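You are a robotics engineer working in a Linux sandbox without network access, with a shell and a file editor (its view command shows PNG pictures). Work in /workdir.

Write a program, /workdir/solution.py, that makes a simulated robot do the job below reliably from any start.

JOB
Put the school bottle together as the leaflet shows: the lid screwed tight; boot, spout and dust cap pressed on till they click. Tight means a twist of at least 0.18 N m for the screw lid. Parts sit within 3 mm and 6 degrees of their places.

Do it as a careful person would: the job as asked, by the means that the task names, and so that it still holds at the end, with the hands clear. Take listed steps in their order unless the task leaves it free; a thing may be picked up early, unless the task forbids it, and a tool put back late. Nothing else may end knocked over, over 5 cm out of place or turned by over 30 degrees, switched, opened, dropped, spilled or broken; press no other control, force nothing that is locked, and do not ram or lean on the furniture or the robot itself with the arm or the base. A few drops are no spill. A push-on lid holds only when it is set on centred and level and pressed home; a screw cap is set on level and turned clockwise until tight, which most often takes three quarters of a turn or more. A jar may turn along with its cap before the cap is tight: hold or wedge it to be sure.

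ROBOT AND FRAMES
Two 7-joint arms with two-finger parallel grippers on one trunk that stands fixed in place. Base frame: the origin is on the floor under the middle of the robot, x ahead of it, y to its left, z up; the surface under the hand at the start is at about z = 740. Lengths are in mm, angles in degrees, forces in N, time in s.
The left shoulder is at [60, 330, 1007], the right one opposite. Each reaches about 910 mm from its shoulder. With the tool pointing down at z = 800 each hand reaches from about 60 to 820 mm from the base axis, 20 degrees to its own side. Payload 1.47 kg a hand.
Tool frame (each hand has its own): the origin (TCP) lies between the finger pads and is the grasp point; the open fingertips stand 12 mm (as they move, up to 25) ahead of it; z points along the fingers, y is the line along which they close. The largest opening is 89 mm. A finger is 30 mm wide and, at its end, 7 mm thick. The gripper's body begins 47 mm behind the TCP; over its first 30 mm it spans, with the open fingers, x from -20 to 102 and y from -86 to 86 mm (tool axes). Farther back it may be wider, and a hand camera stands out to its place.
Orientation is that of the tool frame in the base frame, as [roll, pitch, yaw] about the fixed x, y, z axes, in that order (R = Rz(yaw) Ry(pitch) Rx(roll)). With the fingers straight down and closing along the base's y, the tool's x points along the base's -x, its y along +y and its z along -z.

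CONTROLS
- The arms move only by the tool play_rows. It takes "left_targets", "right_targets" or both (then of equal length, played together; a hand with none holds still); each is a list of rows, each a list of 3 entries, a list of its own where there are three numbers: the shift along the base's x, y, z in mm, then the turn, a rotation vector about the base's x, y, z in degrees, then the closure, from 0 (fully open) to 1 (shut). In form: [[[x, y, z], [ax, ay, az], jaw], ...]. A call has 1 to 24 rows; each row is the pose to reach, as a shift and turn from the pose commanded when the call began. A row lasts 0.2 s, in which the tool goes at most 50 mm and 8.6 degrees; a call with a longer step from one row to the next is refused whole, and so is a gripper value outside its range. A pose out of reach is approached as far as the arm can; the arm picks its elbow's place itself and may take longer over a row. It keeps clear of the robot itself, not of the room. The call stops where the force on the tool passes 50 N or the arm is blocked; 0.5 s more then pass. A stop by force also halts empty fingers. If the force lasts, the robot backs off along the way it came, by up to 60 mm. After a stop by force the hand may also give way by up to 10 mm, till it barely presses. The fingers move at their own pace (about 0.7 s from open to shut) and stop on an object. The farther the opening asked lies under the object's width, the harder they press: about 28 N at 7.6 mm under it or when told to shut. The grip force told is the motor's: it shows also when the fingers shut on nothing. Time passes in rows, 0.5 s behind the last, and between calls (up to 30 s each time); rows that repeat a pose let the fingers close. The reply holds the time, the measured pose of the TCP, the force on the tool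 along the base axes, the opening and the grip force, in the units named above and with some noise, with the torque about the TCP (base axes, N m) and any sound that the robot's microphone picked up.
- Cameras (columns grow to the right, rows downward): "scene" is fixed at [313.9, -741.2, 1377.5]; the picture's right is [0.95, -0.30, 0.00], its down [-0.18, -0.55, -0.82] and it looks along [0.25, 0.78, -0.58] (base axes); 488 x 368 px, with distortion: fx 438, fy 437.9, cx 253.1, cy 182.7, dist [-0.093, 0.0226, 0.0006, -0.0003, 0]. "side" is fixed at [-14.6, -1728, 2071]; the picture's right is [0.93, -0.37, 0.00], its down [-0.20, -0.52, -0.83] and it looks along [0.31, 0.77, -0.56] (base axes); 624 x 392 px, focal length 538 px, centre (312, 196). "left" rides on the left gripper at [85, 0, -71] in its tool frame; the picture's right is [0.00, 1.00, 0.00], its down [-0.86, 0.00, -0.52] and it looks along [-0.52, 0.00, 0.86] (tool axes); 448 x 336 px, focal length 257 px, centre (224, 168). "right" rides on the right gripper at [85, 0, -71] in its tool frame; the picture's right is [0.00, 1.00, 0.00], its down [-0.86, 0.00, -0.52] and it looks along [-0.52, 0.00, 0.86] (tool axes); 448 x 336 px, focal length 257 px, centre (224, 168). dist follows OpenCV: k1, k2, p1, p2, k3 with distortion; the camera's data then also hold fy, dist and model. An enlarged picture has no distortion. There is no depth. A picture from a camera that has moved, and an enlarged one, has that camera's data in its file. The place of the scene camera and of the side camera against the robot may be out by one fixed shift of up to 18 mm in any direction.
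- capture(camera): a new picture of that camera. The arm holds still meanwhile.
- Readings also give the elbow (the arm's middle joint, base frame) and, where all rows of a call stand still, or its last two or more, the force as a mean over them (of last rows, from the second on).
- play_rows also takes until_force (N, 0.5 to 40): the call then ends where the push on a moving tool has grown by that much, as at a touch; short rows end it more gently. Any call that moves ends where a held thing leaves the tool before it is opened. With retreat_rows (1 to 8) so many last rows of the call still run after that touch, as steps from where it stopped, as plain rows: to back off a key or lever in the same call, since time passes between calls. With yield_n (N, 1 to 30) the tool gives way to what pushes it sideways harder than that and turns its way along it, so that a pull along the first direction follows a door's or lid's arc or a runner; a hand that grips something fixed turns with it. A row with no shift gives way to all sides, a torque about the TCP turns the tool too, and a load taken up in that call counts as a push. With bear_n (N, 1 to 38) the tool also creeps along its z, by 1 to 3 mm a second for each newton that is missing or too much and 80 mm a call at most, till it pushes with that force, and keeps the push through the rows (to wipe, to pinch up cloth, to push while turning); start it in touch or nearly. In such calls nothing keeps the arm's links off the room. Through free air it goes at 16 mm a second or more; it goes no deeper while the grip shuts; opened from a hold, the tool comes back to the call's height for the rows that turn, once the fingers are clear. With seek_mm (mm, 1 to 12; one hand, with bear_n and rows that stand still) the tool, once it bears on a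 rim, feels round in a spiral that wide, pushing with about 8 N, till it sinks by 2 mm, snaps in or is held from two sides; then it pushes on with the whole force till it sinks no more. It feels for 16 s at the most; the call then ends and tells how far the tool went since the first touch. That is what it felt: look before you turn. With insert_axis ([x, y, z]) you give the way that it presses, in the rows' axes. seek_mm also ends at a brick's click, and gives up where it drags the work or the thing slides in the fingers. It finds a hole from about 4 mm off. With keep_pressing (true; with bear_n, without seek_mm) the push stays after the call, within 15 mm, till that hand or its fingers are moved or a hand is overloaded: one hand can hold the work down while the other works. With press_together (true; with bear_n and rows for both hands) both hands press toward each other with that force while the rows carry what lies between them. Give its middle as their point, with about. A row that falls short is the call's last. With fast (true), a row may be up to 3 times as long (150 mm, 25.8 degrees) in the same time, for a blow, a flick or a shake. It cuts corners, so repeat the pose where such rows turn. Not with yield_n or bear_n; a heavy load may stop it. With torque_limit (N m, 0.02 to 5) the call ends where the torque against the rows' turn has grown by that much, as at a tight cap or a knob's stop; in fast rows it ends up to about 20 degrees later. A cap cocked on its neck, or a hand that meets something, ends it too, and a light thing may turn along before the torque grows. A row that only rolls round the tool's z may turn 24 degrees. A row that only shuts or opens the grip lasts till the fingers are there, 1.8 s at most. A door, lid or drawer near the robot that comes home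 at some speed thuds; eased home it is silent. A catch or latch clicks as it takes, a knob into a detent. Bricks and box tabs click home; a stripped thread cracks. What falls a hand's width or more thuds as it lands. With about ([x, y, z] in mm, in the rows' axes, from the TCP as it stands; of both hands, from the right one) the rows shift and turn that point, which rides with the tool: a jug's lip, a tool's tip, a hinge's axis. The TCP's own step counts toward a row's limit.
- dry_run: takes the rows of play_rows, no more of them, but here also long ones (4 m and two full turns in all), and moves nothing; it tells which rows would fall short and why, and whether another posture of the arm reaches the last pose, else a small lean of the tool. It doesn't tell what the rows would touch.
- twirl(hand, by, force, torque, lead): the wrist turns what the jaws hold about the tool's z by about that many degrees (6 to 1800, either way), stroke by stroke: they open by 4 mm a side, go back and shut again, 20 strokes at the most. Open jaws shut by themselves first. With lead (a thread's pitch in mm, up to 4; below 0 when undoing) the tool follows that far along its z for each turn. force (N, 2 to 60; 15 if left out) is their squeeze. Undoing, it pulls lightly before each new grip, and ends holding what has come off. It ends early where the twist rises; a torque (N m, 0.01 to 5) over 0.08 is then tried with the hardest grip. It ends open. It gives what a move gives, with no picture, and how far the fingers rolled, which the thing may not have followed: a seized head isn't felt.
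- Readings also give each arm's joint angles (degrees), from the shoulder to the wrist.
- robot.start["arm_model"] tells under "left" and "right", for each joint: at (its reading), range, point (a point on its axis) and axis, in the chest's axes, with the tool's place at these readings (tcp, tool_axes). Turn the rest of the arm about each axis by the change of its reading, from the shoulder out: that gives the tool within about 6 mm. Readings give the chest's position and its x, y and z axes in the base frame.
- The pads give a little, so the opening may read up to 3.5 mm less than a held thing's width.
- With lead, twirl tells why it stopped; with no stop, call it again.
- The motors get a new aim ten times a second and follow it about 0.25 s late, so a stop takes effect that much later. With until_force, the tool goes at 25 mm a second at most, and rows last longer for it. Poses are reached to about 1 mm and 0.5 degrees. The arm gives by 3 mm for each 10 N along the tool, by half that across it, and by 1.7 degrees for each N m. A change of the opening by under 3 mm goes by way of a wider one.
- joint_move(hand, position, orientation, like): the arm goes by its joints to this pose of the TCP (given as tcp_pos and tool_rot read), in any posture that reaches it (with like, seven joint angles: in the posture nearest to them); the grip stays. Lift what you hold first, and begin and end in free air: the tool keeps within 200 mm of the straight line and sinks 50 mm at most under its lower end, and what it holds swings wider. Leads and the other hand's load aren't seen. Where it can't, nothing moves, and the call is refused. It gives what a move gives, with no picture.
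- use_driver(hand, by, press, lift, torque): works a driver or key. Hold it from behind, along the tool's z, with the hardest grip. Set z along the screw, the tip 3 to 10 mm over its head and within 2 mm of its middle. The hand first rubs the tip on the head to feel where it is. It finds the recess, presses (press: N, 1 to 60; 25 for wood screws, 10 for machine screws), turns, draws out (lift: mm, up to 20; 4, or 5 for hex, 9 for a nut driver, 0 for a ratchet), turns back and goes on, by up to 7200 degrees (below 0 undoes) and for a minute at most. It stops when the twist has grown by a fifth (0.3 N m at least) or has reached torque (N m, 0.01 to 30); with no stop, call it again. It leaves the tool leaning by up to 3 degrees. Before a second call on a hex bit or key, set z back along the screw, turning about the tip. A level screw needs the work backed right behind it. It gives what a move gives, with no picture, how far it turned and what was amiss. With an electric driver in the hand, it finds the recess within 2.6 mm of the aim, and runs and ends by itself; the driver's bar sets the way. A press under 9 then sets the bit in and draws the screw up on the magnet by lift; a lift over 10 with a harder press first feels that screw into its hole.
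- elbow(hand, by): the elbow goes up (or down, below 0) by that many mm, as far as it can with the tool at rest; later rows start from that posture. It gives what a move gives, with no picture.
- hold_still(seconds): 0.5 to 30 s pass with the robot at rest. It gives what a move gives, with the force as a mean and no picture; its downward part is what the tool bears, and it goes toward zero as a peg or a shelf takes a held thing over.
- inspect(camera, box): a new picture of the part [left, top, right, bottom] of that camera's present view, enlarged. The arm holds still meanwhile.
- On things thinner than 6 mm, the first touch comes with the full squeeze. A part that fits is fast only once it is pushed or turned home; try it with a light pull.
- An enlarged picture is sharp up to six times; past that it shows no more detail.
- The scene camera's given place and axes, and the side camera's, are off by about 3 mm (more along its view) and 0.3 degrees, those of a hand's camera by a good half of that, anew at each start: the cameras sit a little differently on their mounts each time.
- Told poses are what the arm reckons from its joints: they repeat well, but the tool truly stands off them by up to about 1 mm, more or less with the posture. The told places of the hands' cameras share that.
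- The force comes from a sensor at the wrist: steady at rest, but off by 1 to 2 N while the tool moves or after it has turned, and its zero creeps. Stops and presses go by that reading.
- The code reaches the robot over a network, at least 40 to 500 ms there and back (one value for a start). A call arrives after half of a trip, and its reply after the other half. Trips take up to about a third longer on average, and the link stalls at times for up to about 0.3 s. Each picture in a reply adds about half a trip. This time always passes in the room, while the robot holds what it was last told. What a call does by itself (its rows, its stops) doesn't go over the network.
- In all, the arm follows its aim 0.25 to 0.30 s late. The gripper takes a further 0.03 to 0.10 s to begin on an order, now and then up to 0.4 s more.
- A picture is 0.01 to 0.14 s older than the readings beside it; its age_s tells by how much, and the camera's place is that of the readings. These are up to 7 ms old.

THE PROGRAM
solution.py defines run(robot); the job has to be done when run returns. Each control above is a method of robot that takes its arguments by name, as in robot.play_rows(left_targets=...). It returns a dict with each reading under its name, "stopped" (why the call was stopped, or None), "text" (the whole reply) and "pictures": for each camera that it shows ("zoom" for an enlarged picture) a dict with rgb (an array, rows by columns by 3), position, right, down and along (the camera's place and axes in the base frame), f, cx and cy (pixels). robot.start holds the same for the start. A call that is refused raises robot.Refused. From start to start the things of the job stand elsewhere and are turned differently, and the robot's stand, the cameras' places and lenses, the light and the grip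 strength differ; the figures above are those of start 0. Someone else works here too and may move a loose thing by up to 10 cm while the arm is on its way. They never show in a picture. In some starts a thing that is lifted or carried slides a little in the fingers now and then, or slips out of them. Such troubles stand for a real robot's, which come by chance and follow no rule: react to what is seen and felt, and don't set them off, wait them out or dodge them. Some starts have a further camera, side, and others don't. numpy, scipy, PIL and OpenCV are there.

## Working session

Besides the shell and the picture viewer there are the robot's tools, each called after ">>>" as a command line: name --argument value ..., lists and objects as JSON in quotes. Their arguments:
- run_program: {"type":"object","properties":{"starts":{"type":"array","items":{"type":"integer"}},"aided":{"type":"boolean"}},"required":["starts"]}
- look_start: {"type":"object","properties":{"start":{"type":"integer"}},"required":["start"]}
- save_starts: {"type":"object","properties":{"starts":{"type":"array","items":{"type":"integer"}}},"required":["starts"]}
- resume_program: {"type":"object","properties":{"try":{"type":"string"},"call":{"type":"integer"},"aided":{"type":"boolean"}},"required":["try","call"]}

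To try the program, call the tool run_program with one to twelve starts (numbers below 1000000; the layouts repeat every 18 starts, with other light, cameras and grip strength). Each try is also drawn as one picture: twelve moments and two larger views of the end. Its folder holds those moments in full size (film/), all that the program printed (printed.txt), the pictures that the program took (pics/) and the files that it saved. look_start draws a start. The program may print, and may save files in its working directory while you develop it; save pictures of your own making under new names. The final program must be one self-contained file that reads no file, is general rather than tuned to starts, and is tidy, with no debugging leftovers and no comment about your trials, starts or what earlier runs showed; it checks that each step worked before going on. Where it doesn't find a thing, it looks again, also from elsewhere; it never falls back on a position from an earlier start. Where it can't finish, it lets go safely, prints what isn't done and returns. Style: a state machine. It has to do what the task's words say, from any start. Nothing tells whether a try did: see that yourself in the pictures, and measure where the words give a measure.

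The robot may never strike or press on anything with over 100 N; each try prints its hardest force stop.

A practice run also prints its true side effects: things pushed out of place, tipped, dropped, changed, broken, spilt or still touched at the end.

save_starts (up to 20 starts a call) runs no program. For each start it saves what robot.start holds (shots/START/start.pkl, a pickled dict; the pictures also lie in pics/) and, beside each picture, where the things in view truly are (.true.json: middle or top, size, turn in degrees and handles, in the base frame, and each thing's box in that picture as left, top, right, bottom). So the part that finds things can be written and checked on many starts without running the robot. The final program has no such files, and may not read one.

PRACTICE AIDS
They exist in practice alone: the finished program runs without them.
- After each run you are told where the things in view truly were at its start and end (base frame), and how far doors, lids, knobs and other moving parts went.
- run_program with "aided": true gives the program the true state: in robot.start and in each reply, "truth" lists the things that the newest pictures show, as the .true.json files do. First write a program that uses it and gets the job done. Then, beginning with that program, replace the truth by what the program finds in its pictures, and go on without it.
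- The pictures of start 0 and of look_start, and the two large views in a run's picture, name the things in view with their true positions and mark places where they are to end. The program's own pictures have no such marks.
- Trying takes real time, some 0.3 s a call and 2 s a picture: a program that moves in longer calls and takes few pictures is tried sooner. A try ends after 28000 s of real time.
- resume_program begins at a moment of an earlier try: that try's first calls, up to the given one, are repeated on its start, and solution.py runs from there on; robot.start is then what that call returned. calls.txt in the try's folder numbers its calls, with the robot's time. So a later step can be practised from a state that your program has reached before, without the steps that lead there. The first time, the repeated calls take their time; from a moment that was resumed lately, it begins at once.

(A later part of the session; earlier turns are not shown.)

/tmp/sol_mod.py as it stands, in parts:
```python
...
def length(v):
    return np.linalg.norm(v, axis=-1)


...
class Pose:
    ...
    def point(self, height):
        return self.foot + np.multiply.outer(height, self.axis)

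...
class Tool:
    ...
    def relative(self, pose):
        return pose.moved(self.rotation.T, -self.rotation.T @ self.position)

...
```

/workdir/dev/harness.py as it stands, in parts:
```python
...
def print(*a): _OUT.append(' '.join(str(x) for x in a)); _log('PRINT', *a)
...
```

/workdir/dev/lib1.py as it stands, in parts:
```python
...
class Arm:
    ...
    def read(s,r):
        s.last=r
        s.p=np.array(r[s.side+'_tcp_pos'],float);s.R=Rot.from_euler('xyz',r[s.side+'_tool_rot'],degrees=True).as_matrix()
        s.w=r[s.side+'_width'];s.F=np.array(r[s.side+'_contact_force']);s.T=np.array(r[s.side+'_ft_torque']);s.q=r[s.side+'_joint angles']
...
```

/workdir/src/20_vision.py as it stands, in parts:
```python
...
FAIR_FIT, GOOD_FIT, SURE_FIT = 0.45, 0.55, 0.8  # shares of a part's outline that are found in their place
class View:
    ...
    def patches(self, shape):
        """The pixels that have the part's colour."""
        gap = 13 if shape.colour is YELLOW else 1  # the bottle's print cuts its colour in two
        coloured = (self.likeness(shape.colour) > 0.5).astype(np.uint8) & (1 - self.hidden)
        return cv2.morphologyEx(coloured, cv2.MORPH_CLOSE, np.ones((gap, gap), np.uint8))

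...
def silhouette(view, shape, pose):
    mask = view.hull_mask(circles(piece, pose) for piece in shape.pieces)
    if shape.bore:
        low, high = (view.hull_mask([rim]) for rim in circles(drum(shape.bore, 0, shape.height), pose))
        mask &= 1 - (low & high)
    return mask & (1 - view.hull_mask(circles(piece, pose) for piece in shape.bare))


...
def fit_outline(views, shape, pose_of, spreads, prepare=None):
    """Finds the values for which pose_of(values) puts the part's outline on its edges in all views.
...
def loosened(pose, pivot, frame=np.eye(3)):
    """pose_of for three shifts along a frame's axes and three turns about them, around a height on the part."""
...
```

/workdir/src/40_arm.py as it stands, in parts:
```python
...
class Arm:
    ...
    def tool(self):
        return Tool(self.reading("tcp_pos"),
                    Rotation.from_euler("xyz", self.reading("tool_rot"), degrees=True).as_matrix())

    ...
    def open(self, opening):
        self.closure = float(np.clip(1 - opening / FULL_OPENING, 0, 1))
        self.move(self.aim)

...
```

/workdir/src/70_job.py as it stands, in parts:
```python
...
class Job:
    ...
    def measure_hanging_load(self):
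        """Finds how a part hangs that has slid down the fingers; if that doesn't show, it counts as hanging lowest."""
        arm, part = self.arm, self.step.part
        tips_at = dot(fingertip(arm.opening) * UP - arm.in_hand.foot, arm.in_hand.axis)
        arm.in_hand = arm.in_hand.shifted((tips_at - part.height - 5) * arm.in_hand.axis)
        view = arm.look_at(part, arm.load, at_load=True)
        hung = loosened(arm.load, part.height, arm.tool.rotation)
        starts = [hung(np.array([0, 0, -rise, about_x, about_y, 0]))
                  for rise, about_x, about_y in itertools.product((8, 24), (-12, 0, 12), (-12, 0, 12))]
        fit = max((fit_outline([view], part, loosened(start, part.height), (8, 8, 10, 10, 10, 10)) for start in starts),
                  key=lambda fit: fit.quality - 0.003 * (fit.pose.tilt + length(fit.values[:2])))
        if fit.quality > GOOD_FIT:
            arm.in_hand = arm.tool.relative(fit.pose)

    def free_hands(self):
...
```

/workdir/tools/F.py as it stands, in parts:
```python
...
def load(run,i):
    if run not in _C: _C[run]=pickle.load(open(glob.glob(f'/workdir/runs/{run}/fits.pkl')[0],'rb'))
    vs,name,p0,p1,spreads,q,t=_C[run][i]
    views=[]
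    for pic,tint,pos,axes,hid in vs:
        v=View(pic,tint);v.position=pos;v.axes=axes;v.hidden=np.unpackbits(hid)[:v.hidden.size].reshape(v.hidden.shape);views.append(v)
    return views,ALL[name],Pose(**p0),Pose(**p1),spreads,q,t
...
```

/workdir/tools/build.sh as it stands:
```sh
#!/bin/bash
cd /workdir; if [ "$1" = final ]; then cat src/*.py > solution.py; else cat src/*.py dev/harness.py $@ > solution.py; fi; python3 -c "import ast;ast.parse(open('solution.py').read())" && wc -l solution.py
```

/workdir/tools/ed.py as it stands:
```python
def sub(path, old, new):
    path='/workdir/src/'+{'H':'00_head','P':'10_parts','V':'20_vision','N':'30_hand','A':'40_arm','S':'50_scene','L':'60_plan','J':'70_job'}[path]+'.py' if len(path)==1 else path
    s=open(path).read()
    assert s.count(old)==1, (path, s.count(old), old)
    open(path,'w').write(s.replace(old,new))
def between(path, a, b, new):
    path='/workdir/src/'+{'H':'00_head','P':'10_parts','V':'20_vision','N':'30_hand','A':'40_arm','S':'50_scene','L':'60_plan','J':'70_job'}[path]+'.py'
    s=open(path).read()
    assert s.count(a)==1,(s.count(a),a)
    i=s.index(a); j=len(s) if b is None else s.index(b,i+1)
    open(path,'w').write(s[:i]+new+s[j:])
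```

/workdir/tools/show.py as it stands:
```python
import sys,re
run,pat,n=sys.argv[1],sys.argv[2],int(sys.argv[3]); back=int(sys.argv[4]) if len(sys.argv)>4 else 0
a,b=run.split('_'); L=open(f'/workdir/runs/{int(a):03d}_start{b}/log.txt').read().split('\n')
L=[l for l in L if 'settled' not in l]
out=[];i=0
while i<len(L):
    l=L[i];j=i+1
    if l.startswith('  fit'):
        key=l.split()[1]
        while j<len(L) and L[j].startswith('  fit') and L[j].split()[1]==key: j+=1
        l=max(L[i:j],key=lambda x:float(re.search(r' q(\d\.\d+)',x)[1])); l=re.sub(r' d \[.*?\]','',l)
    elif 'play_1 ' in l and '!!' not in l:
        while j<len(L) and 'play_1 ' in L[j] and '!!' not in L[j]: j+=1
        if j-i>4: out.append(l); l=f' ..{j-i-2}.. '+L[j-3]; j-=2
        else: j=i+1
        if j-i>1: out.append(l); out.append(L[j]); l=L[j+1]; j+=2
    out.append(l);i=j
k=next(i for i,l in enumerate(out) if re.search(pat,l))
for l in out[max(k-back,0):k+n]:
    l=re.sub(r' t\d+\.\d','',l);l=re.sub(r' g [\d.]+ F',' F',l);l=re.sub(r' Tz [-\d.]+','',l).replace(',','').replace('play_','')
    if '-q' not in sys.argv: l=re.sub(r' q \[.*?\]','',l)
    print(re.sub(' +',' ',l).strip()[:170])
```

>>> run_program --starts '[0,2,3,6]' --aided true

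```text
start 0: the program ran to its end; ended at 292 s after 217 calls; force stops 0; side effects: none; picture: runs/039_start0/film.png
truly, at the start (base frame, mm): bottle boot middle [509.0, -117.0, 753.0], turned 25.0 degrees; carry ring middle [499.0, -258.0, 762.0], turned -168.0 degrees; drinking straw middle [706.0, -287.0, 753.0], turned 151.0 degrees; sealing ring middle [586.0, -240.0, 760.0], turned 102.0 degrees; school bottle middle [470.0, 7.0, 813.0], turned 119.0 degrees; screw lid middle [651.0, -23.0, 761.0], turned 154.0 degrees; drinking spout middle [733.0, 138.0, 755.0], turned 54.0 degrees; dust cap middle [593.0, 103.0, 764.0], turned -29.0 degrees; drying stand middle [582.0, -241.0, 770.0], turned -78.0 degrees; plait tassel middle [773.0, 322.0, 754.0], turned -90.0 degrees
truly, at the end (base frame, mm): bottle boot middle [512.0, -126.0, 753.0], turned 26.0 degrees; carry ring middle [499.0, -258.0, 762.0], turned -168.0 degrees; drinking straw middle [706.0, -287.0, 753.0], turned 151.0 degrees; sealing ring middle [586.0, -240.0, 760.0], turned 102.0 degrees; school bottle middle [512.0, -126.0, 818.0], turned 120.0 degrees; screw lid middle [651.0, -23.0, 761.0], turned 154.0 degrees; drinking spout middle [733.0, 138.0, 755.0], turned 54.0 degrees; dust cap middle [593.0, 103.0, 764.0], turned -29.0 degrees
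CARRY: dev slip x3; Not done: carry ring, straw, sealing ring, lid, spout, dust cap.

start 2: the program ran to its end; ended at 292 s after 216 calls; force stops 0; side effects: none; picture: runs/039_start2/film.png
truly, at the start (base frame, mm): bottle boot middle [490.0, 66.0, 753.0], turned -67.0 degrees; carry ring middle [400.0, -262.0, 762.0], turned 169.0 degrees; drinking straw middle [706.0, 0.0, 753.0], turned 22.0 degrees; sealing ring middle [487.0, -280.0, 760.0], turned 79.0 degrees; school bottle middle [444.0, -108.0, 813.0], turned 134.0 degrees; screw lid middle [600.0, 28.0, 761.0], turned 132.0 degrees; drinking spout middle [743.0, 108.0, 755.0], turned 179.0 degrees; dust cap middle [612.0, -113.0, 764.0], turned -155.0 degrees; drying stand middle [483.0, -279.0, 770.0], turned -101.0 degrees; plait tassel middle [723.0, 272.0, 754.0], turned -90.0 degrees; moon ornament middle [716.0, 350.0, 750.0], turned -90.0 degrees
truly, at the end (base frame, mm): bottle boot middle [491.0, 67.0, 753.0], turned -67.0 degrees; carry ring middle [400.0, -262.0, 762.0], turned 169.0 degrees; drinking straw middle [706.0, 0.0, 753.0], turned 22.0 degrees; sealing ring middle [487.0, -280.0, 760.0], turned 79.0 degrees; school bottle middle [491.0, 67.0, 818.0], turned -107.0 degrees; screw lid middle [600.0, 28.0, 761.0], turned 132.0 degrees; drinking spout middle [743.0, 108.0, 755.0], turned 179.0 degrees; dust cap middle [612.0, -113.0, 764.0], turned -155.0 degrees; drying stand middle [483.0, -279.0, 770.0], turned -101.0 degrees
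CARRY: dev slip x3; Not done: carry ring, straw, sealing ring, lid, spout, dust cap.

start 3: the program ran to its end; ended at 294 s after 249 calls; force stops 0; side effects: none; picture: runs/039_start3/film.png
truly, at the start (base frame, mm): bottle boot middle [488.0, 103.0, 753.0], turned -91.0 degrees; carry ring middle [489.0, -260.0, 762.0], turned -180.0 degrees; drinking straw middle [481.0, -351.0, 753.0], turned -81.0 degrees; sealing ring middle [578.0, -260.0, 760.0], turned 90.0 degrees; school bottle middle [606.0, -63.0, 813.0], turned 45.0 degrees; screw lid middle [585.0, 34.0, 761.0], turned 174.0 degrees; drinking spout middle [470.0, -110.0, 755.0], turned 7.0 degrees; dust cap middle [555.0, -148.0, 764.0], turned 178.0 degrees; drying stand middle [573.0, -260.0, 770.0], turned -90.0 degrees
truly, at the end (base frame, mm): bottle boot middle [488.0, 102.0, 753.0], turned -91.0 degrees; carry ring middle [489.0, -260.0, 762.0], turned -180.0 degrees; drinking straw middle [481.0, -351.0, 753.0], turned -81.0 degrees; sealing ring middle [578.0, -260.0, 760.0], turned 90.0 degrees; school bottle middle [488.0, 102.0, 818.0], turned -159.0 degrees; screw lid middle [587.0, 39.0, 761.0], turned 169.0 degrees; drinking spout middle [470.0, -110.0, 755.0], turned 7.0 degrees; dust cap middle [555.0, -148.0, 764.0], turned 178.0 degrees
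CARRY: dev slip x3; APPROACH: the bottle is not seen where it was; Not done: carry ring, straw, sealing ring, lid, spout, dust cap.

start 6: the program ran to its end; ended at 311 s after 254 calls; force stops 0; side effects: none; picture: runs/039_start6/film.png
truly, at the start (base frame, mm): bottle boot middle [439.0, 237.0, 753.0], turned 26.0 degrees; carry ring middle [450.0, -145.0, 762.0], turned -175.0 degrees; drinking straw middle [634.0, -118.0, 753.0], turned -130.0 degrees; sealing ring middle [539.0, -136.0, 760.0], turned 95.0 degrees; school bottle middle [433.0, 4.0, 813.0], turned 104.0 degrees; screw lid middle [718.0, 15.0, 761.0], turned 169.0 degrees; drinking spout middle [617.0, 116.0, 755.0], turned 74.0 degrees; dust cap middle [554.0, 87.0, 764.0], turned 176.0 degrees; drying stand middle [534.0, -137.0, 770.0], turned -85.0 degrees; bottle leaflet middle [883.0, 42.0, 873.0], turned -84.0 degrees
truly, at the end (base frame, mm): bottle boot middle [440.0, 141.0, 753.0], turned -6.0 degrees; carry ring middle [450.0, -145.0, 762.0], turned -175.0 degrees; drinking straw middle [634.0, -118.0, 753.0], turned -130.0 degrees; sealing ring middle [539.0, -136.0, 760.0], turned 95.0 degrees; school bottle middle [440.0, 141.0, 818.0], turned -96.0 degrees; screw lid middle [718.0, 15.0, 761.0], turned 169.0 degrees; drinking spout middle [617.0, 116.0, 755.0], turned 74.0 degrees; dust cap middle [554.0, 87.0, 764.0], turned 176.0 degrees; heat knob middle [538.0, -660.0, 749.0], turned -40.0 degrees
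CARRY: dev slip x3; Not done: carry ring, straw, sealing ring, lid, spout, dust cap.
```

```bash
cd /workdir; for s in 0 2 3 6; do echo == $s; python3 tools/show.py 39_$s "PRINT CARRY: dev" 400 | grep -A1 -E "^(RESCUE|PUT_DOWN)" | grep -E "fit|PUT"; done; python3 tools/show.py 39_3 "PRINT APPROACH" 1 18
```

```text
== 0
fit64 #91 bottle q0.58 n173 at [469. 8.7 796.2] tilt 2.5 err [ -1. 1.7 -16.8] true tilt 0
fit89 #119 bottle q0.48 n182 at [462.9 25.9 819. ] tilt 22.2 err [ -3.1 9.9 -12. ] true tilt 13
fit108 #157 bottle q0.74 n179 at [486.3 -58. 827.8] tilt 10.9 err [ 0.3 0. -2.2] true tilt 11
== 2
fit65 #90 bottle q0.64 n174 at [ 444.8 -108.2 796.7] tilt 2.3 err [ 0.8 0.8 -16.3] true tilt 0
fit101 #115 bottle q0.56 n172 at [437.1 -98. 831.6] tilt 17.2 err [0.1 3. 0.6] true tilt 14
fit114 #153 bottle q0.75 n177 at [482. -19.8 827. ] tilt 11.5 err [ 2. -0.8 -4. ] true tilt 12
== 3
fit70 #89 bottle q0.65 n186 at [595.3 -50.9 798.3] tilt 25.3 err [-10.7 12.1 -14.7] true tilt 0
fit93 #118 bottle q0.61 n188 at [600.3 -43.6 815.9] tilt 25.9 err [ -3.7 9.4 -15.1] true tilt 14
fit138 #185 bottle q0.73 n178 at [536.6 24.6 827.8] tilt 12.8 err [ 0.6 -1.4 -2.2] true tilt 13
== 6
fit76 #128 bottle q0.61 n172 at [434.4 5. 800.2] tilt 2.1 err [ 0.4 2. -12.8] true tilt 0
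fit98 #153 bottle q0.57 n175 at [432.7 11.8 826.9] tilt 14.0 err [ 0.7 1.8 -3.1] true tilt 14
fit120 #189 bottle q0.74 n179 at [436.8 51. 830.6] tilt 13.4 err [ 0.8 1. -0.4] true tilt 13
#114 r 1 [606.4 -63.9 891.7] [-180.0 -14.1 -79.7] w 41.9 F [-0.5 -0.2 0.2]
#115 r 3 [605.7 -63.6 907.8] [-180.0 -14.1 -79.7] w 41.9 F [0.0 -0.3 -1.3]
#116 r 2 [606.9 -68.6 908.5] [-179.9 0.0 -80.0] w 41.9 F [0.2 -0.3 -0.9]
PRINT CARRY: dev slip
RECOVER bottle right #116
RESCUE bottle right #116
fit93 #118 bottle q0.61 n188 at [600.3 -43.6 815.9] tilt 25.9 err [ -3.7 9.4 -15.1] true tilt 14
#119 r 4 [601.5 -59.5 912.4] [-174.8 -25.5 -81.2] w 41.9 F [-0.5 0.0 -1.0]
#120 r 1 [600.4 -60.0 910.2] [-174.2 -25.8 -81.4] w 41.9 F [-0.7 0.5 -1.3]
..11.. #130 r 1 [601.2 -59.2 892.6] [-174.8 -25.6 -81.2] w 41.9 F [-0.5 0.0 0.8]
#131 r 1 [601.2 -59.3 892.6] [-174.8 -25.6 -81.2] w 41.9 F [-0.2 0.1 0.3]
#132 r 1 [601.2 -59.3 892.6] [-174.8 -25.6 -81.2] w 59.2 F [-0.2 -0.1 0.3]
#133 r 5 [590.0 -30.4 954.8] [-174.8 -25.5 -81.1] w 59.2 F [0.0 -0.1 0.1]
PLAN bottle right #133
APPROACH bottle right #133
#134 r 1 [590.1 -30.5 956.0] [-174.8 -25.5 -81.2] w 73.2 F [-0.3 0.1 0.0]
#135 r 5 [610.7 -75.2 929.6] [-179.8 -0.4 -110.1] w 73.2 F [0.1 0.2 0.3]
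fit102 #137 bottle q0.27 n177 at [622.9 -72.9 812.7] tilt 0.0 err [ 3.9 17.1 -0.3] true tilt 0
PRINT APPROACH: the bottle is not seen where it was
```

```bash
cd /workdir/tools; python3 F.py -l 39_3:70,93 39_0:64,89
```

```text
(no output)
```

View /workdir/view/a.png

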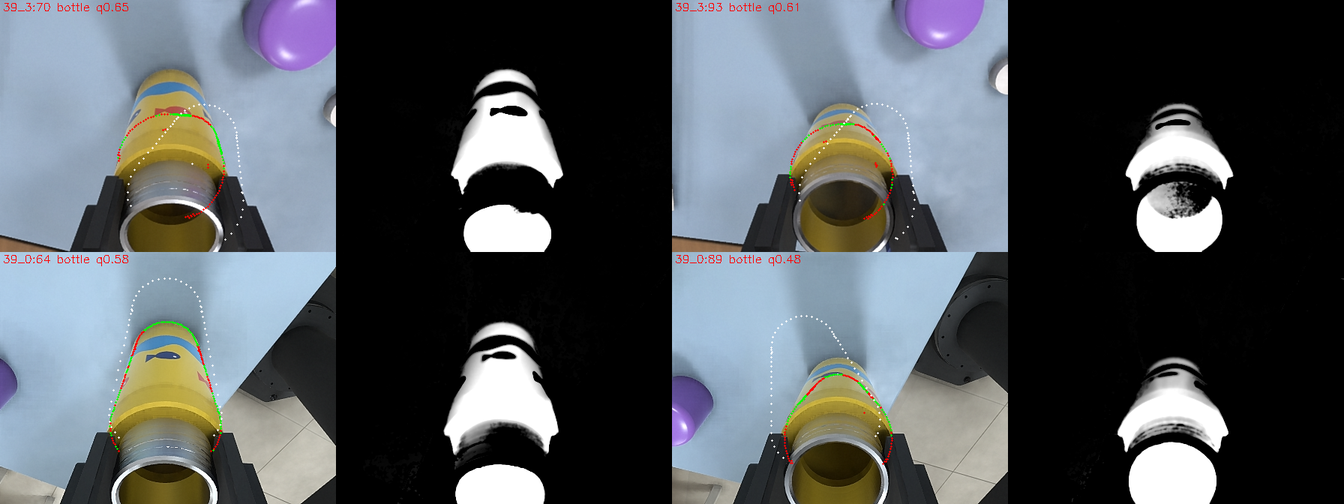

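```bash
cd /workdir/tools; cat > t1.py <<'EOF'
from F import *
import re
cases=[('036_start134',59,0),('035_start122',59,0),('035_start132',63,0),('038_start0',59,1),('038_start0',83,1)]
for s in (0,2,3,6):
    L=open(f'/workdir/runs/039_start{s}/log.txt').read()
    cases+=[(f'039_start{s}',int(m),1) for m in re.findall(r'RESCUE.*\n(?:.*settled.*\n)?  fit(\d+)',L)]
for run,i,multi in cases:
    views,sh,p0,p1,sp,q,t=load(run,i); v=views[0]
    if multi: starts=[load(run,i+k)[2] for k in range(18)]
    else: starts=[loosened(p0,145)(np.r_[0,0,dz,a,b,0]) for dz in (8,24) for a in (-12,0,12) for b in (-12,0,12)]
    out=[]
    for sp in ((8,8,10,10,10,10),(8,8,.5,10,10,10)):
        fits=[fit_outline(views,sh,loosened(s,145),sp) for s in starts]
        patch=v.patches(sh)
        cov=np.array([np.sum((patch-0.4)*silhouette(v,sh,f.pose)) for f in fits]); cov/=cov.max()
        for w in (0,0.3):
            f=fits[np.argmax(cov+w*np.array([f.quality for f in fits]))]
            out.append(f"q{f.quality:.2f} {np.round(f.pose.point(sh.middle)-t['centre']).astype(int)} {f.pose.tilt:.0f}".ljust(26))
    print(run[1:].ljust(12),str(t['tilt']).rjust(2),'|',*out)
EOF
python3 t1.py
```

```text
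36_start134  17 | q0.61 [-1 -1 -4] 17        q0.61 [-1 -1 -4] 17        q0.47 [-4  3 12] 16        q0.47 [-4  3 12] 16       
35_start122   9 | q0.71 [-1  1 -1] 9         q0.71 [-1  1 -1] 9         q0.64 [-1  1  1] 8         q0.64 [-1  1  1] 8        
35_start132   1 | q0.60 [ 0  1 -2] 1         q0.60 [ 0  1 -2] 1         q0.60 [ 0  1 -3] 1         q0.60 [ 0  1 -3] 1        
38_start0    14 | q0.22 [-5  5 -7] 17        q0.22 [-5  5 -7] 17        q0.28 [ -6   6 -12] 16     q0.28 [ -6   6 -12] 16    
38_start0    13 | q0.69 [ 1  0 -7] 12        q0.69 [ 1  0 -7] 12        q0.55 [0 1 5] 14           q0.55 [0 1 5] 14          
39_start0     0 | q0.56 [ -1   1 -13] 2      q0.56 [ -1   1 -13] 2      q0.55 [ 0  1 -3] 0         q0.55 [ 0  1 -3] 0        
39_start0    13 | q0.24 [ 1  5 -8] 15        q0.24 [ 1  5 -8] 15        q0.41 [-1  4  5] 21        q0.43 [-1  4  5] 21       
39_start0    11 | q0.71 [ 0  0 -1] 11        q0.74 [ 0  0 -2] 11        q0.51 [0 1 7] 13           q0.68 [ 0 -1 -9] 9        
39_start2     0 | q0.57 [1 0 1] 0            q0.57 [1 0 1] 0            q0.57 [ 1  0 -3] 0         q0.59 [ 1  0 -3] 0        
39_start2    14 | q0.51 [ 1 -1  0] 14        q0.53 [0 3 1] 17           q0.39 [-2  3  4] 20        q0.53 [1 2 3] 17          
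39_start2    12 | q0.71 [2 0 0] 12           q0.71 [2 0 0] 12           q0.61 [ 1  0 -9] 12        q0.61 [ 1  0 -9] 12       
39_start3     0 | q0.59 [  0   0 -13] 2      q0.59 [  0   0 -13] 2      q0.55 [ 1 -1 -3] 0         q0.55 [ 1 -1 -3] 0        
39_start3    14 | q0.40 [ 1 -1  0] 13        q0.40 [ 1 -1  0] 13        q0.37 [2 0 2] 14           q0.37 [2 0 2] 14          
39_start3    13 | q0.72 [ 1 -1 -1] 13        q0.72 [ 1 -1 -1] 13        q0.61 [  1  -2 -10] 12     q0.61 [  1  -2 -10] 12    
39_start6     0 | q0.61 [  1   2 -15] 2      q0.61 [  1   2 -15] 2      q0.60 [ 0  2 -3] 0         q0.61 [ 0  2 -3] 0        
39_start6    14 | q0.50 [ 1  3 -1] 16        q0.57 [ 1  2 -3] 14        q0.54 [2 2 4] 17           q0.54 [2 2 4] 17          
39_start6    13 | q0.74 [1 1 0] 13           q0.74 [1 1 0] 13           q0.61 [1 2 6] 15           q0.64 [1 2 6] 15          
```

```bash
cd /workdir/tools; cat > e.py <<'EOF'
from ed import *
sub('J','''        fit = max((fit_outline([view], part, loosened(start, part.height), (8, 8, 10, 10, 10, 10)) for start in starts),
                  key=lambda fit: fit.quality - 0.003 * (fit.pose.tilt + length(fit.values[:2])))
        if fit.quality > GOOD_FIT:
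            arm.in_hand = arm.tool.relative(fit.pose)
''','''        fits = [fit_outline([view], part, loosened(start, part.height), (8, 8, 10, 10, 10, 10)) for start in starts]
        covers = [np.sum((view.patches(part) - 0.4) * silhouette(view, part, fit.pose)) for fit in fits]
        fit = fits[np.argmax(covers)]  # by area, as the edges of a print would mislead
        if max(covers) > 0 and fit.quality > 0.2:
            arm.in_hand = arm.tool.relative(fit.pose)
''')
EOF
python3 e.py; cd ..; tools/build.sh final; python3 tools/lint.py; tools/build.sh; rm -rf dev/src_v2; cp -r src dev/src_v2
```

```text
1852 solution.py
never loaded: ['_', '__getitem__', '__init__']
triple blanks 0
[(1294, '    def run(self):'), (1851, 'def run(robot):'), (1852, '    Job(robot).run()')]
1911 solution.py
```

>>> run_program --starts '[144,145,146,147,148,149,150,151,152,153,154,155]' --aided true

```text
start 144: the program ran to its end; ended at 559 s after 447 calls; force stops 0; side effects: none; picture: runs/040_start144/film.png
truly, at the start (base frame, mm): bottle boot middle [509.0, -117.0, 753.0], turned 25.0 degrees; carry ring middle [499.0, -258.0, 762.0], turned -168.0 degrees; drinking straw middle [706.0, -287.0, 753.0], turned 151.0 degrees; sealing ring middle [586.0, -240.0, 760.0], turned 102.0 degrees; school bottle middle [470.0, 7.0, 813.0], turned 119.0 degrees; screw lid middle [651.0, -23.0, 761.0], turned 154.0 degrees; drinking spout middle [733.0, 138.0, 755.0], turned 54.0 degrees; dust cap middle [593.0, 103.0, 764.0], turned -29.0 degrees; drying stand middle [582.0, -241.0, 770.0], turned -78.0 degrees; plait tassel middle [773.0, 322.0, 754.0], turned -90.0 degrees
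truly, at the end (base frame, mm): bottle boot middle [511.0, -116.0, 753.0], turned 14.0 degrees; carry ring middle [525.0, -119.0, 871.0], turned -15.0 degrees; drinking straw middle [511.0, -116.0, 837.0], turned 159.0 degrees; sealing ring middle [512.0, -115.0, 896.0], turned -144.0 degrees; school bottle middle [511.0, -116.0, 818.0], turned 83.0 degrees; screw lid middle [511.0, -116.0, 897.0], turned 0.0 degrees; drinking spout middle [511.0, -116.0, 924.0], turned -16.0 degrees; dust cap middle [511.0, -116.0, 926.0], turned -55.0 degrees
The lid bears 0.34 N m.; The bottle is put together.

start 145: the program ran to its end; ended at 661 s after 533 calls; force stops 0; side effects: none; picture: runs/040_start145/film.png
truly, at the start (base frame, mm): bottle boot middle [642.0, 37.0, 753.0], turned 27.0 degrees; carry ring middle [538.0, -63.0, 762.0], turned 164.0 degrees; drinking straw middle [414.0, -16.0, 753.0], turned 170.0 degrees; sealing ring middle [624.0, -87.0, 760.0], turned 74.0 degrees; school bottle middle [607.0, 144.0, 813.0], turned 6.0 degrees; screw lid middle [499.0, 142.0, 761.0], turned -14.0 degrees; drinking spout middle [385.0, 245.0, 755.0], turned 141.0 degrees; dust cap middle [545.0, 258.0, 764.0], turned -87.0 degrees; drying stand middle [619.0, -86.0, 770.0], turned -106.0 degrees; plait tassel middle [723.0, 422.0, 754.0], turned -90.0 degrees; moon ornament middle [716.0, 500.0, 750.0], turned -90.0 degrees; jewellery tray middle [763.0, 455.0, 745.0], turned -90.0 degrees; large head jewel middle [803.0, 415.0, 750.0], turned -90.0 degrees
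truly, at the end (base frame, mm): bottle boot middle [449.0, -136.0, 753.0], turned -124.0 degrees; carry ring middle [462.0, -130.0, 871.0], turned 24.0 degrees; drinking straw middle [449.0, -136.0, 837.0], turned 42.0 degrees; sealing ring middle [450.0, -136.0, 896.0], turned 34.0 degrees; school bottle middle [449.0, -136.0, 818.0], turned -55.0 degrees; screw lid middle [449.0, -136.0, 897.0], turned 124.0 degrees; drinking spout middle [449.0, -136.0, 924.0], turned 35.0 degrees; dust cap middle [449.0, -136.0, 926.0], turned -144.0 degrees; heat knob middle [538.0, -660.0, 749.0], turned -40.0 degrees
GRASP: the lid is not seen where it was; The lid bears 0.28 N m.; CHECK: the spout is loose, 1.3 mm above its place, tilted by 0; The bottle is put together.

start 146: the program ran to its end; ended at 699 s after 444 calls; force stops 0; side effects: none; picture: runs/040_start146/film.png
truly, at the start (base frame, mm): bottle boot middle [490.0, 66.0, 753.0], turned -67.0 degrees; carry ring middle [400.0, -262.0, 762.0], turned 169.0 degrees; drinking straw middle [706.0, 0.0, 753.0], turned 22.0 degrees; sealing ring middle [487.0, -280.0, 760.0], turned 79.0 degrees; school bottle middle [444.0, -108.0, 813.0], turned 134.0 degrees; screw lid middle [600.0, 28.0, 761.0], turned 132.0 degrees; drinking spout middle [743.0, 108.0, 755.0], turned 179.0 degrees; dust cap middle [612.0, -113.0, 764.0], turned -155.0 degrees; drying stand middle [483.0, -279.0, 770.0], turned -101.0 degrees
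truly, at the end (base frame, mm): bottle boot middle [488.0, 68.0, 753.0], turned -64.0 degrees; carry ring middle [474.0, 68.0, 871.0], turned 178.0 degrees; drinking straw middle [487.0, 68.0, 837.0], turned -153.0 degrees; sealing ring middle [487.0, 68.0, 896.0], turned -168.0 degrees; school bottle middle [488.0, 68.0, 818.0], turned -105.0 degrees; screw lid middle [488.0, 68.0, 897.0], turned 70.0 degrees; drinking spout middle [488.0, 68.0, 924.0], turned 79.0 degrees; dust cap middle [488.0, 68.0, 926.0], turned 5.0 degrees; drying stand middle [483.0, -279.0, 770.0], turned -101.0 degrees
The lid bears 0.48 N m.; The bottle is put together.

start 147: the program ran to its end; ended at 692 s after 446 calls; force stops 0; side effects: none; picture: runs/040_start147/film.png
truly, at the start (base frame, mm): bottle boot middle [488.0, 103.0, 753.0], turned -91.0 degrees; carry ring middle [489.0, -260.0, 762.0], turned -180.0 degrees; drinking straw middle [481.0, -351.0, 753.0], turned -81.0 degrees; sealing ring middle [578.0, -260.0, 760.0], turned 90.0 degrees; school bottle middle [606.0, -63.0, 813.0], turned 45.0 degrees; screw lid middle [585.0, 34.0, 761.0], turned 174.0 degrees; drinking spout middle [470.0, -110.0, 755.0], turned 7.0 degrees; dust cap middle [555.0, -148.0, 764.0], turned 178.0 degrees; drying stand middle [573.0, -260.0, 770.0], turned -90.0 degrees
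truly, at the end (base frame, mm): bottle boot middle [491.0, 104.0, 753.0], turned -105.0 degrees; carry ring middle [477.0, 107.0, 871.0], turned 166.0 degrees; drinking straw middle [491.0, 104.0, 837.0], turned 144.0 degrees; sealing ring middle [491.0, 104.0, 896.0], turned -175.0 degrees; school bottle middle [491.0, 104.0, 818.0], turned -150.0 degrees; screw lid middle [491.0, 104.0, 897.0], turned -1.0 degrees; drinking spout middle [491.0, 104.0, 924.0], turned -133.0 degrees; dust cap middle [491.0, 104.0, 926.0], turned -142.0 degrees
The lid bears 0.31 N m.; The bottle is put together.

start 148: the program ran to its end; ended at 561 s after 440 calls; force stops 0; side effects: none; picture: runs/040_start148/film.png
truly, at the start (base frame, mm): bottle boot middle [472.0, -43.0, 753.0], turned 139.0 degrees; carry ring middle [407.0, -211.0, 762.0], turned -171.0 degrees; drinking straw middle [696.0, -98.0, 753.0], turned 158.0 degrees; sealing ring middle [495.0, -197.0, 760.0], turned 99.0 degrees; school bottle middle [752.0, -251.0, 813.0], turned -86.0 degrees; screw lid middle [638.0, 122.0, 761.0], turned -106.0 degrees; drinking spout middle [605.0, 8.0, 755.0], turned -143.0 degrees; dust cap middle [572.0, -66.0, 764.0], turned 174.0 degrees; drying stand middle [490.0, -198.0, 770.0], turned -81.0 degrees; clear cover middle [688.0, -685.0, 793.0], turned -90.0 degrees; bottle leaflet middle [914.0, -88.0, 873.0], turned -86.0 degrees
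truly, at the end (base frame, mm): bottle boot middle [475.0, -45.0, 753.0], turned 145.0 degrees; carry ring middle [461.0, -46.0, 871.0], turned -176.0 degrees; drinking straw middle [475.0, -44.0, 837.0], turned 160.0 degrees; sealing ring middle [475.0, -45.0, 896.0], turned 153.0 degrees; school bottle middle [475.0, -45.0, 818.0], turned 58.0 degrees; screw lid middle [475.0, -45.0, 897.0], turned -161.0 degrees; drinking spout middle [475.0, -45.0, 924.0], turned 47.0 degrees; dust cap middle [475.0, -45.0, 926.0], turned 44.0 degrees
The lid bears 0.36 N m.; The bottle is put together.

start 149: the program ran to its end; ended at 713 s after 514 calls; force stops 0; side effects: none; picture: runs/040_start149/film.png
truly, at the start (base frame, mm): bottle boot middle [346.0, -198.0, 753.0], turned 107.0 degrees; carry ring middle [452.0, -179.0, 762.0], turned -180.0 degrees; drinking straw middle [339.0, -47.0, 751.0], turned 62.0 degrees; sealing ring middle [541.0, -178.0, 760.0], turned 90.0 degrees; school bottle middle [567.0, 170.0, 813.0], turned 177.0 degrees; screw lid middle [338.0, 63.0, 761.0], turned -39.0 degrees; drinking spout middle [587.0, -41.0, 755.0], turned -49.0 degrees; dust cap middle [413.0, 175.0, 764.0], turned -66.0 degrees; drying stand middle [536.0, -178.0, 770.0], turned -90.0 degrees; clear cover middle [638.0, -635.0, 793.0], turned -90.0 degrees; heat knob middle [488.0, -710.0, 749.0], turned -40.0 degrees
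truly, at the end (base frame, mm): bottle boot middle [492.0, 49.0, 753.0], turned 147.0 degrees; carry ring middle [506.0, 46.0, 871.0], turned -11.0 degrees; drinking straw middle [493.0, 49.0, 837.0], turned -35.0 degrees; sealing ring middle [493.0, 48.0, 896.0], turned 178.0 degrees; school bottle middle [492.0, 49.0, 818.0], turned -55.0 degrees; screw lid middle [492.0, 49.0, 897.0], turned 56.0 degrees; drinking spout middle [492.0, 49.0, 924.0], turned 41.0 degrees; dust cap middle [492.0, 49.0, 926.0], turned -96.0 degrees
APPROACH: the lid is not seen where it was; The lid bears 0.30 N m.; The bottle is put together.

start 150: the program ran to its end; ended at 792 s after 572 calls; force stops 0; side effects: none; picture: runs/040_start150/film.png
truly, at the start (base frame, mm): bottle boot middle [439.0, 237.0, 753.0], turned 26.0 degrees; carry ring middle [450.0, -145.0, 762.0], turned -175.0 degrees; drinking straw middle [634.0, -119.0, 753.0], turned -130.0 degrees; sealing ring middle [539.0, -137.0, 760.0], turned 95.0 degrees; school bottle middle [433.0, 3.0, 813.0], turned 104.0 degrees; screw lid middle [718.0, 15.0, 761.0], turned 169.0 degrees; drinking spout middle [617.0, 116.0, 755.0], turned 74.0 degrees; dust cap middle [554.0, 87.0, 764.0], turned 176.0 degrees; drying stand middle [534.0, -137.0, 770.0], turned -85.0 degrees; plait tassel middle [723.0, 422.0, 754.0], turned -90.0 degrees; moon ornament middle [716.0, 500.0, 750.0], turned -90.0 degrees
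truly, at the end (base frame, mm): bottle boot middle [441.0, 141.0, 753.0], turned -7.0 degrees; carry ring middle [428.0, 141.0, 871.0], turned -179.0 degrees; drinking straw middle [441.0, 141.0, 837.0], turned -38.0 degrees; sealing ring middle [442.0, 142.0, 896.0], turned -149.0 degrees; school bottle middle [441.0, 141.0, 818.0], turned -119.0 degrees; screw lid middle [441.0, 141.0, 897.0], turned -147.0 degrees; drinking spout middle [441.0, 141.0, 924.0], turned -84.0 degrees; dust cap middle [441.0, 141.0, 926.0], turned 176.0 degrees; heat knob middle [538.0, -660.0, 749.0], turned -40.0 degrees
GRASP: the boot has slipped; PUT_DOWN: stopped in row 1 (right hand): the held thing left the tool; CARRY: the bottle has slipped; The lid bears 0.29 N m.; CHECK: the spout is loose, 0.9 mm above its place, tilted by 0; The bottle is put together.

start 151: the program ran to its end; ended at 976 s after 693 calls; force stops 0; side effects: none; picture: runs/040_start151/film.png
truly, at the start (base frame, mm): bottle boot middle [491.0, 42.0, 753.0], turned 83.0 degrees; carry ring middle [435.0, -106.0, 762.0], turned 174.0 degrees; drinking straw middle [608.0, 34.0, 753.0], turned -144.0 degrees; sealing ring middle [523.0, -116.0, 760.0], turned 84.0 degrees; school bottle middle [670.0, 237.0, 813.0], turned 154.0 degrees; screw lid middle [682.0, -73.0, 761.0], turned -71.0 degrees; drinking spout middle [531.0, 197.0, 755.0], turned 2.0 degrees; dust cap middle [361.0, 51.0, 764.0], turned -52.0 degrees; drying stand middle [518.0, -115.0, 770.0], turned -96.0 degrees; plait tassel middle [673.0, 422.0, 754.0], turned -90.0 degrees; moon ornament middle [666.0, 500.0, 750.0], turned -90.0 degrees; jewellery tray middle [713.0, 455.0, 745.0], turned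 -90.0 degrees; large head jewel middle [753.0, 415.0, 750.0], turned -90.0 degrees; bottle leaflet middle [866.0, 19.0, 873.0], turned -93.0 degrees
truly, at the end (base frame, mm): bottle boot middle [410.0, 171.0, 753.0], turned -138.0 degrees; carry ring middle [423.0, 168.0, 871.0], turned -18.0 degrees; drinking straw middle [410.0, 172.0, 837.0], turned 36.0 degrees; sealing ring middle [411.0, 172.0, 896.0], turned 174.0 degrees; school bottle middle [410.0, 171.0, 818.0], turned -115.0 degrees; screw lid middle [410.0, 171.0, 897.0], turned 148.0 degrees; drinking spout middle [410.0, 171.0, 924.0], turned 97.0 degrees; dust cap middle [410.0, 171.0, 926.0], turned 50.0 degrees; heat knob middle [488.0, -660.0, 749.0], turned -40.0 degrees
The lid bears 0.34 N m.; CARRY: stopped in row 17 (right hand): the held thing left the tool; SET_ON: stopped in row 5 (right hand): the force on the tool changed by as much as was ask x3; GRASP: the spout is not between the fingers; The bottle is put together.

start 152: the program ran to its end; ended at 682 s after 445 calls; force stops 0; side effects: none; picture: runs/040_start152/film.png
truly, at the start (base frame, mm): bottle boot middle [478.0, 146.0, 753.0], turned -139.0 degrees; carry ring middle [474.0, -141.0, 762.0], turned -166.0 degrees; drinking straw middle [628.0, -153.0, 763.0], turned 50.0 degrees; sealing ring middle [560.0, -119.0, 760.0], turned 105.0 degrees; school bottle middle [494.0, -4.0, 813.0], turned -87.0 degrees; screw lid middle [586.0, 87.0, 761.0], turned 155.0 degrees; drinking spout middle [360.0, 3.0, 755.0], turned -51.0 degrees; dust cap middle [671.0, 53.0, 764.0], turned 119.0 degrees; drying stand middle [555.0, -120.0, 770.0], turned -76.0 degrees; plait tassel middle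 [673.0, 422.0, 754.0], turned -90.0 degrees; moon ornament middle [666.0, 500.0, 750.0], turned -90.0 degrees; jewellery tray middle [713.0, 455.0, 745.0], turned -90.0 degrees; large head jewel middle [753.0, 415.0, 750.0], turned -90.0 degrees
truly, at the end (base frame, mm): bottle boot middle [475.0, 145.0, 753.0], turned -136.0 degrees; carry ring middle [462.0, 145.0, 871.0], turned -176.0 degrees; drinking straw middle [475.0, 146.0, 837.0], turned 170.0 degrees; sealing ring middle [475.0, 146.0, 896.0], turned -152.0 degrees; school bottle middle [475.0, 145.0, 818.0], turned 43.0 degrees; screw lid middle [475.0, 145.0, 897.0], turned 81.0 degrees; drinking spout middle [475.0, 145.0, 924.0], turned 28.0 degrees; dust cap middle [475.0, 145.0, 926.0], turned -171.0 degrees
The lid bears 0.61 N m.; The bottle is put together.

start 153: the program ran to its end; ended at 767 s after 554 calls; force stops 0; side effects: none; picture: runs/040_start153/film.png
truly, at the start (base frame, mm): bottle boot middle [626.0, -70.0, 753.0], turned 135.0 degrees; carry ring middle [486.0, -201.0, 762.0], turned 180.0 degrees; drinking straw middle [419.0, -270.0, 753.0], turned 65.0 degrees; sealing ring middle [575.0, -201.0, 760.0], turned 90.0 degrees; school bottle middle [513.0, -94.0, 813.0], turned -152.0 degrees; screw lid middle [430.0, -40.0, 761.0], turned -2.0 degrees; drinking spout middle [480.0, 50.0, 755.0], turned -135.0 degrees; dust cap middle [483.0, 128.0, 764.0], turned -43.0 degrees; drying stand middle [570.0, -201.0, 770.0], turned -90.0 degrees
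truly, at the end (base frame, mm): bottle boot middle [593.0, 2.0, 753.0], turned -111.0 degrees; carry ring middle [580.0, 5.0, 871.0], turned 166.0 degrees; drinking straw middle [593.0, 2.0, 837.0], turned 136.0 degrees; sealing ring middle [593.0, 2.0, 896.0], turned 164.0 degrees; school bottle middle [593.0, 2.0, 818.0], turned 113.0 degrees; screw lid middle [593.0, 2.0, 897.0], turned 134.0 degrees; drinking spout middle [593.0, 2.0, 924.0], turned -105.0 degrees; dust cap middle [593.0, 2.0, 926.0], turned -45.0 degrees
GRASP: stopped in row 5 (left hand): the held thing left the tool; The lid bears 0.34 N m.; GRASP: the dust cap is not seen where it was; The bottle is put together.

start 154: the program ran to its end; ended at 816 s after 516 calls; force stops 0; side effects: none; picture: runs/040_start154/film.png
truly, at the start (base frame, mm): bottle boot middle [551.0, 87.0, 753.0], turned 147.0 degrees; carry ring middle [423.0, -40.0, 762.0], turned -175.0 degrees; drinking straw middle [689.0, -118.0, 753.0], turned 41.0 degrees; sealing ring middle [512.0, -32.0, 760.0], turned 95.0 degrees; school bottle middle [693.0, 69.0, 813.0], turned 131.0 degrees; screw lid middle [707.0, 202.0, 761.0], turned -133.0 degrees; drinking spout middle [496.0, 163.0, 755.0], turned 81.0 degrees; dust cap middle [408.0, 93.0, 764.0], turned 32.0 degrees; drying stand middle [507.0, -33.0, 770.0], turned -85.0 degrees
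truly, at the end (base frame, mm): bottle boot middle [553.0, 95.0, 753.0], turned 129.0 degrees; carry ring middle [540.0, 97.0, 871.0], turned 168.0 degrees; drinking straw middle [553.0, 95.0, 837.0], turned 117.0 degrees; sealing ring middle [554.0, 95.0, 896.0], turned 125.0 degrees; school bottle middle [553.0, 95.0, 818.0], turned 113.0 degrees; screw lid middle [553.0, 95.0, 897.0], turned 131.0 degrees; drinking spout middle [553.0, 95.0, 924.0], turned -79.0 degrees; dust cap middle [553.0, 95.0, 926.0], turned 71.0 degrees; heat knob middle [538.0, -610.0, 749.0], turned -40.0 degrees
APPROACH: the lid is not seen where it was; The lid bears 0.30 N m.; The bottle is put together.

start 155: the program ran to its end; ended at 730 s after 482 calls; force stops 0; side effects: none; picture: runs/040_start155/film.png
truly, at the start (base frame, mm): bottle boot middle [522.0, 64.0, 753.0], turned 153.0 degrees; carry ring middle [507.0, -174.0, 762.0], turned 172.0 degrees; drinking straw middle [394.0, -126.0, 753.0], turned 16.0 degrees; sealing ring middle [595.0, -186.0, 760.0], turned 82.0 degrees; school bottle middle [643.0, -45.0, 813.0], turned 102.0 degrees; screw lid middle [431.0, 48.0, 761.0], turned -16.0 degrees; drinking spout middle [470.0, 191.0, 755.0], turned -177.0 degrees; dust cap middle [615.0, 156.0, 764.0], turned 10.0 degrees; drying stand middle [590.0, -185.0, 770.0], turned -98.0 degrees
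truly, at the end (base frame, mm): bottle boot middle [515.0, -46.0, 753.0], turned 97.0 degrees; carry ring middle [502.0, -44.0, 871.0], turned 170.0 degrees; drinking straw middle [516.0, -47.0, 837.0], turned 140.0 degrees; sealing ring middle [516.0, -47.0, 896.0], turned -172.0 degrees; school bottle middle [515.0, -46.0, 818.0], turned 68.0 degrees; screw lid middle [515.0, -46.0, 897.0], turned -8.0 degrees; drinking spout middle [515.0, -46.0, 924.0], turned 153.0 degrees; dust cap middle [515.0, -46.0, 926.0], turned -110.0 degrees
The lid bears 0.32 N m.; The bottle is put together.
```

```bash
cd /workdir && ls && ls src tools dev && wc -l src/*.py && ls runs | tail -5
```

```text
dev
pics
runs
shots
solution.py
src
start0
tools
view
dev:
e1.py
e2.py
e3.py
e4.py
e5.py
e6.py
e7.py
e8.py
e9.py
harness.py
lib0.py
lib1.py
r1.py
src_v0
src_v1
src_v2
x1.py
x2.py
x3.py
x4.py
x5.py
x6.py

src:
00_head.py
10_parts.py
20_vision.py
30_hand.py
40_arm.py
50_scene.py
60_plan.py
70_job.py

tools:
F.py
S.py
after.sh
build.sh
colstat.py
e.py
ed.py
ev.sh
lint.py
mont.py
pic.py
pics.sh
prof.py
seg.sh
show.py
t1.py
t10.py
t11.py
t12.py
t13.py
t14.py
t15.py
t16.py
t2.py
t3.py
t4.py
t5.py
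t6.py
t7.py
t8.py
t9.py
truth.py
zerr.py
  106 src/00_head.py
  130 src/10_parts.py
  343 src/20_vision.py
  114 src/30_hand.py
  230 src/40_arm.py
  143 src/50_scene.py
  175 src/60_plan.py
  611 src/70_job.py
 1852 total
040_start151
040_start152
040_start153
040_start154
040_start155
```

```bash
cd /workdir && python3 tools/show.py 40_151 "PRINT SET_ON" 20 15 | cut -c1-260 | head -120
```

```text
#445 r 12 [534.0 102.4 790.5] [-179.9 1.5 -50.2] w 45.6 F [0.1 0.3 0.0]
fit123 #447 spout q0.78 n147 at [533.4 103.4 773.1] tilt 0.6 err [-0.6 -0.6 18.1] true tilt 180
#448 r 1 [533.5 102.3 785.1] [-179.8 0.8 -50.1] w 45.6 F [0.0 0.2 -0.3]
#449 r 1 [533.4 103.7 785.8] [-179.9 0.4 -50.1] w 45.6 F [0.7 -0.9 0.0]
#450 r 1 [533.1 103.7 785.6] [-180.0 0.2 -50.0] w 28.3 F [0.1 -0.3 0.2]
#451 r 5 [532.7 104.2 811.4] [-180.0 0.2 -50.0] w 28.3 F [0.0 -0.2 -0.4]
CARRY spout right #451
#452 r 21 [466.0 130.4 931.5] [-179.7 -0.3 100.3] w 28.3 F [0.4 -0.4 -0.3]
#453 r 6 [447.6 138.2 968.2] [-180.0 -0.3 139.7] w 28.3 F [0.6 -0.3 0.1]
#454 r elbow0 [448.2 138.5 968.2] [-180.0 -0.3 139.8] w 28.3 F [0.3 -0.2 0.4] !! right hand out of reach approached as far as the arm can: row 1
fit129 #456 lid q0.96 n167 at [409.4 170.9 897. ] tilt 0.0 err [ 0.4 -0.1 -0. ] true tilt 0
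SET_ON spout right #456
#457 r 5 [408.9 170.6 967.7] [180.0 -0.4 140.2] w 28.3 F [0.2 -0.6 0.0]
fit130 #459 spout q0.58 n146 at [408.9 170.7 955.2] tilt 0.1 err [ 0.9 -0.3 17.2] true tilt 179
#460 r 5 [409.5 171.1 957.5] [180.0 -0.4 140.2] w 28.3 F [0.1 0.1 0.6] !! stopped in row 5 (right hand): the force on the tool changed by as much as was asked; the comman
PRINT SET_ON: stopped in row 5 (right hand): the force on the tool changed by as much as was asked
RECOVER spout right #460
#461 r 1 [409.1 170.4 964.5] [-179.9 -0.3 140.2] w 28.3 F [0.1 0.2 -0.5]
fit131 #463 spout q0.53 n147 at [408.6 170.9 953. ] tilt 0.2 err [ 0.6 -0.1 18. ] true tilt 179
CARRY spout right #463
#464 r 14 [376.5 131.4 967.7] [-179.8 -0.4 49.9] w 28.3 F [0.2 0.1 -0.3]
fit132 #466 lid q0.98 n168 at [409. 171.2 897.1] tilt 0.0 err [-0. 0.2 0.1] true tilt 0
SET_ON spout right #466
#467 r 4 [408.2 169.9 967.0] [-179.8 -0.3 50.0] w 28.3 F [-0.2 0.4 -0.1]
fit133 #469 spout q0.46 n148 at [408.1 169.9 955. ] tilt 0.3 err [-0.9 -1.1 17. ] true tilt 179
#470 r 5 [408.8 170.7 957.4] [-179.9 -0.3 50.0] w 28.3 F [-0.2 -0.1 0.3] !! stopped in row 5 (right hand): the force on the tool changed by as much as was asked; the comm
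PRINT SET_ON: stopped in row 5 (right hand): the force on the tool changed by as much as was asked
RECOVER spout right #470
#471 r 1 [408.4 170.1 964.7] [-179.9 -0.3 50.0] w 28.3 F [0.0 -0.1 -0.5]
fit134 #473 spout q0.61 n142 at [408.7 170.2 952.6] tilt 1.3 err [-0.3 -0.8 17.6] true tilt 179
CARRY spout right #473
#474 r 5 [376.1 131.7 967.7] [179.9 -0.1 50.0] w 28.3 F [0.1 0.4 -0.4]
fit135 #476 lid q0.99 n168 at [408.9 170.8 896.7] tilt 0.0 err [-0.1 -0.2 -0.3] true tilt 0
SET_ON spout right #476
#477 r 4 [408.2 169.7 967.7] [179.9 -0.1 50.0] w 28.3 F [0.3 -0.2 -0.6]
```

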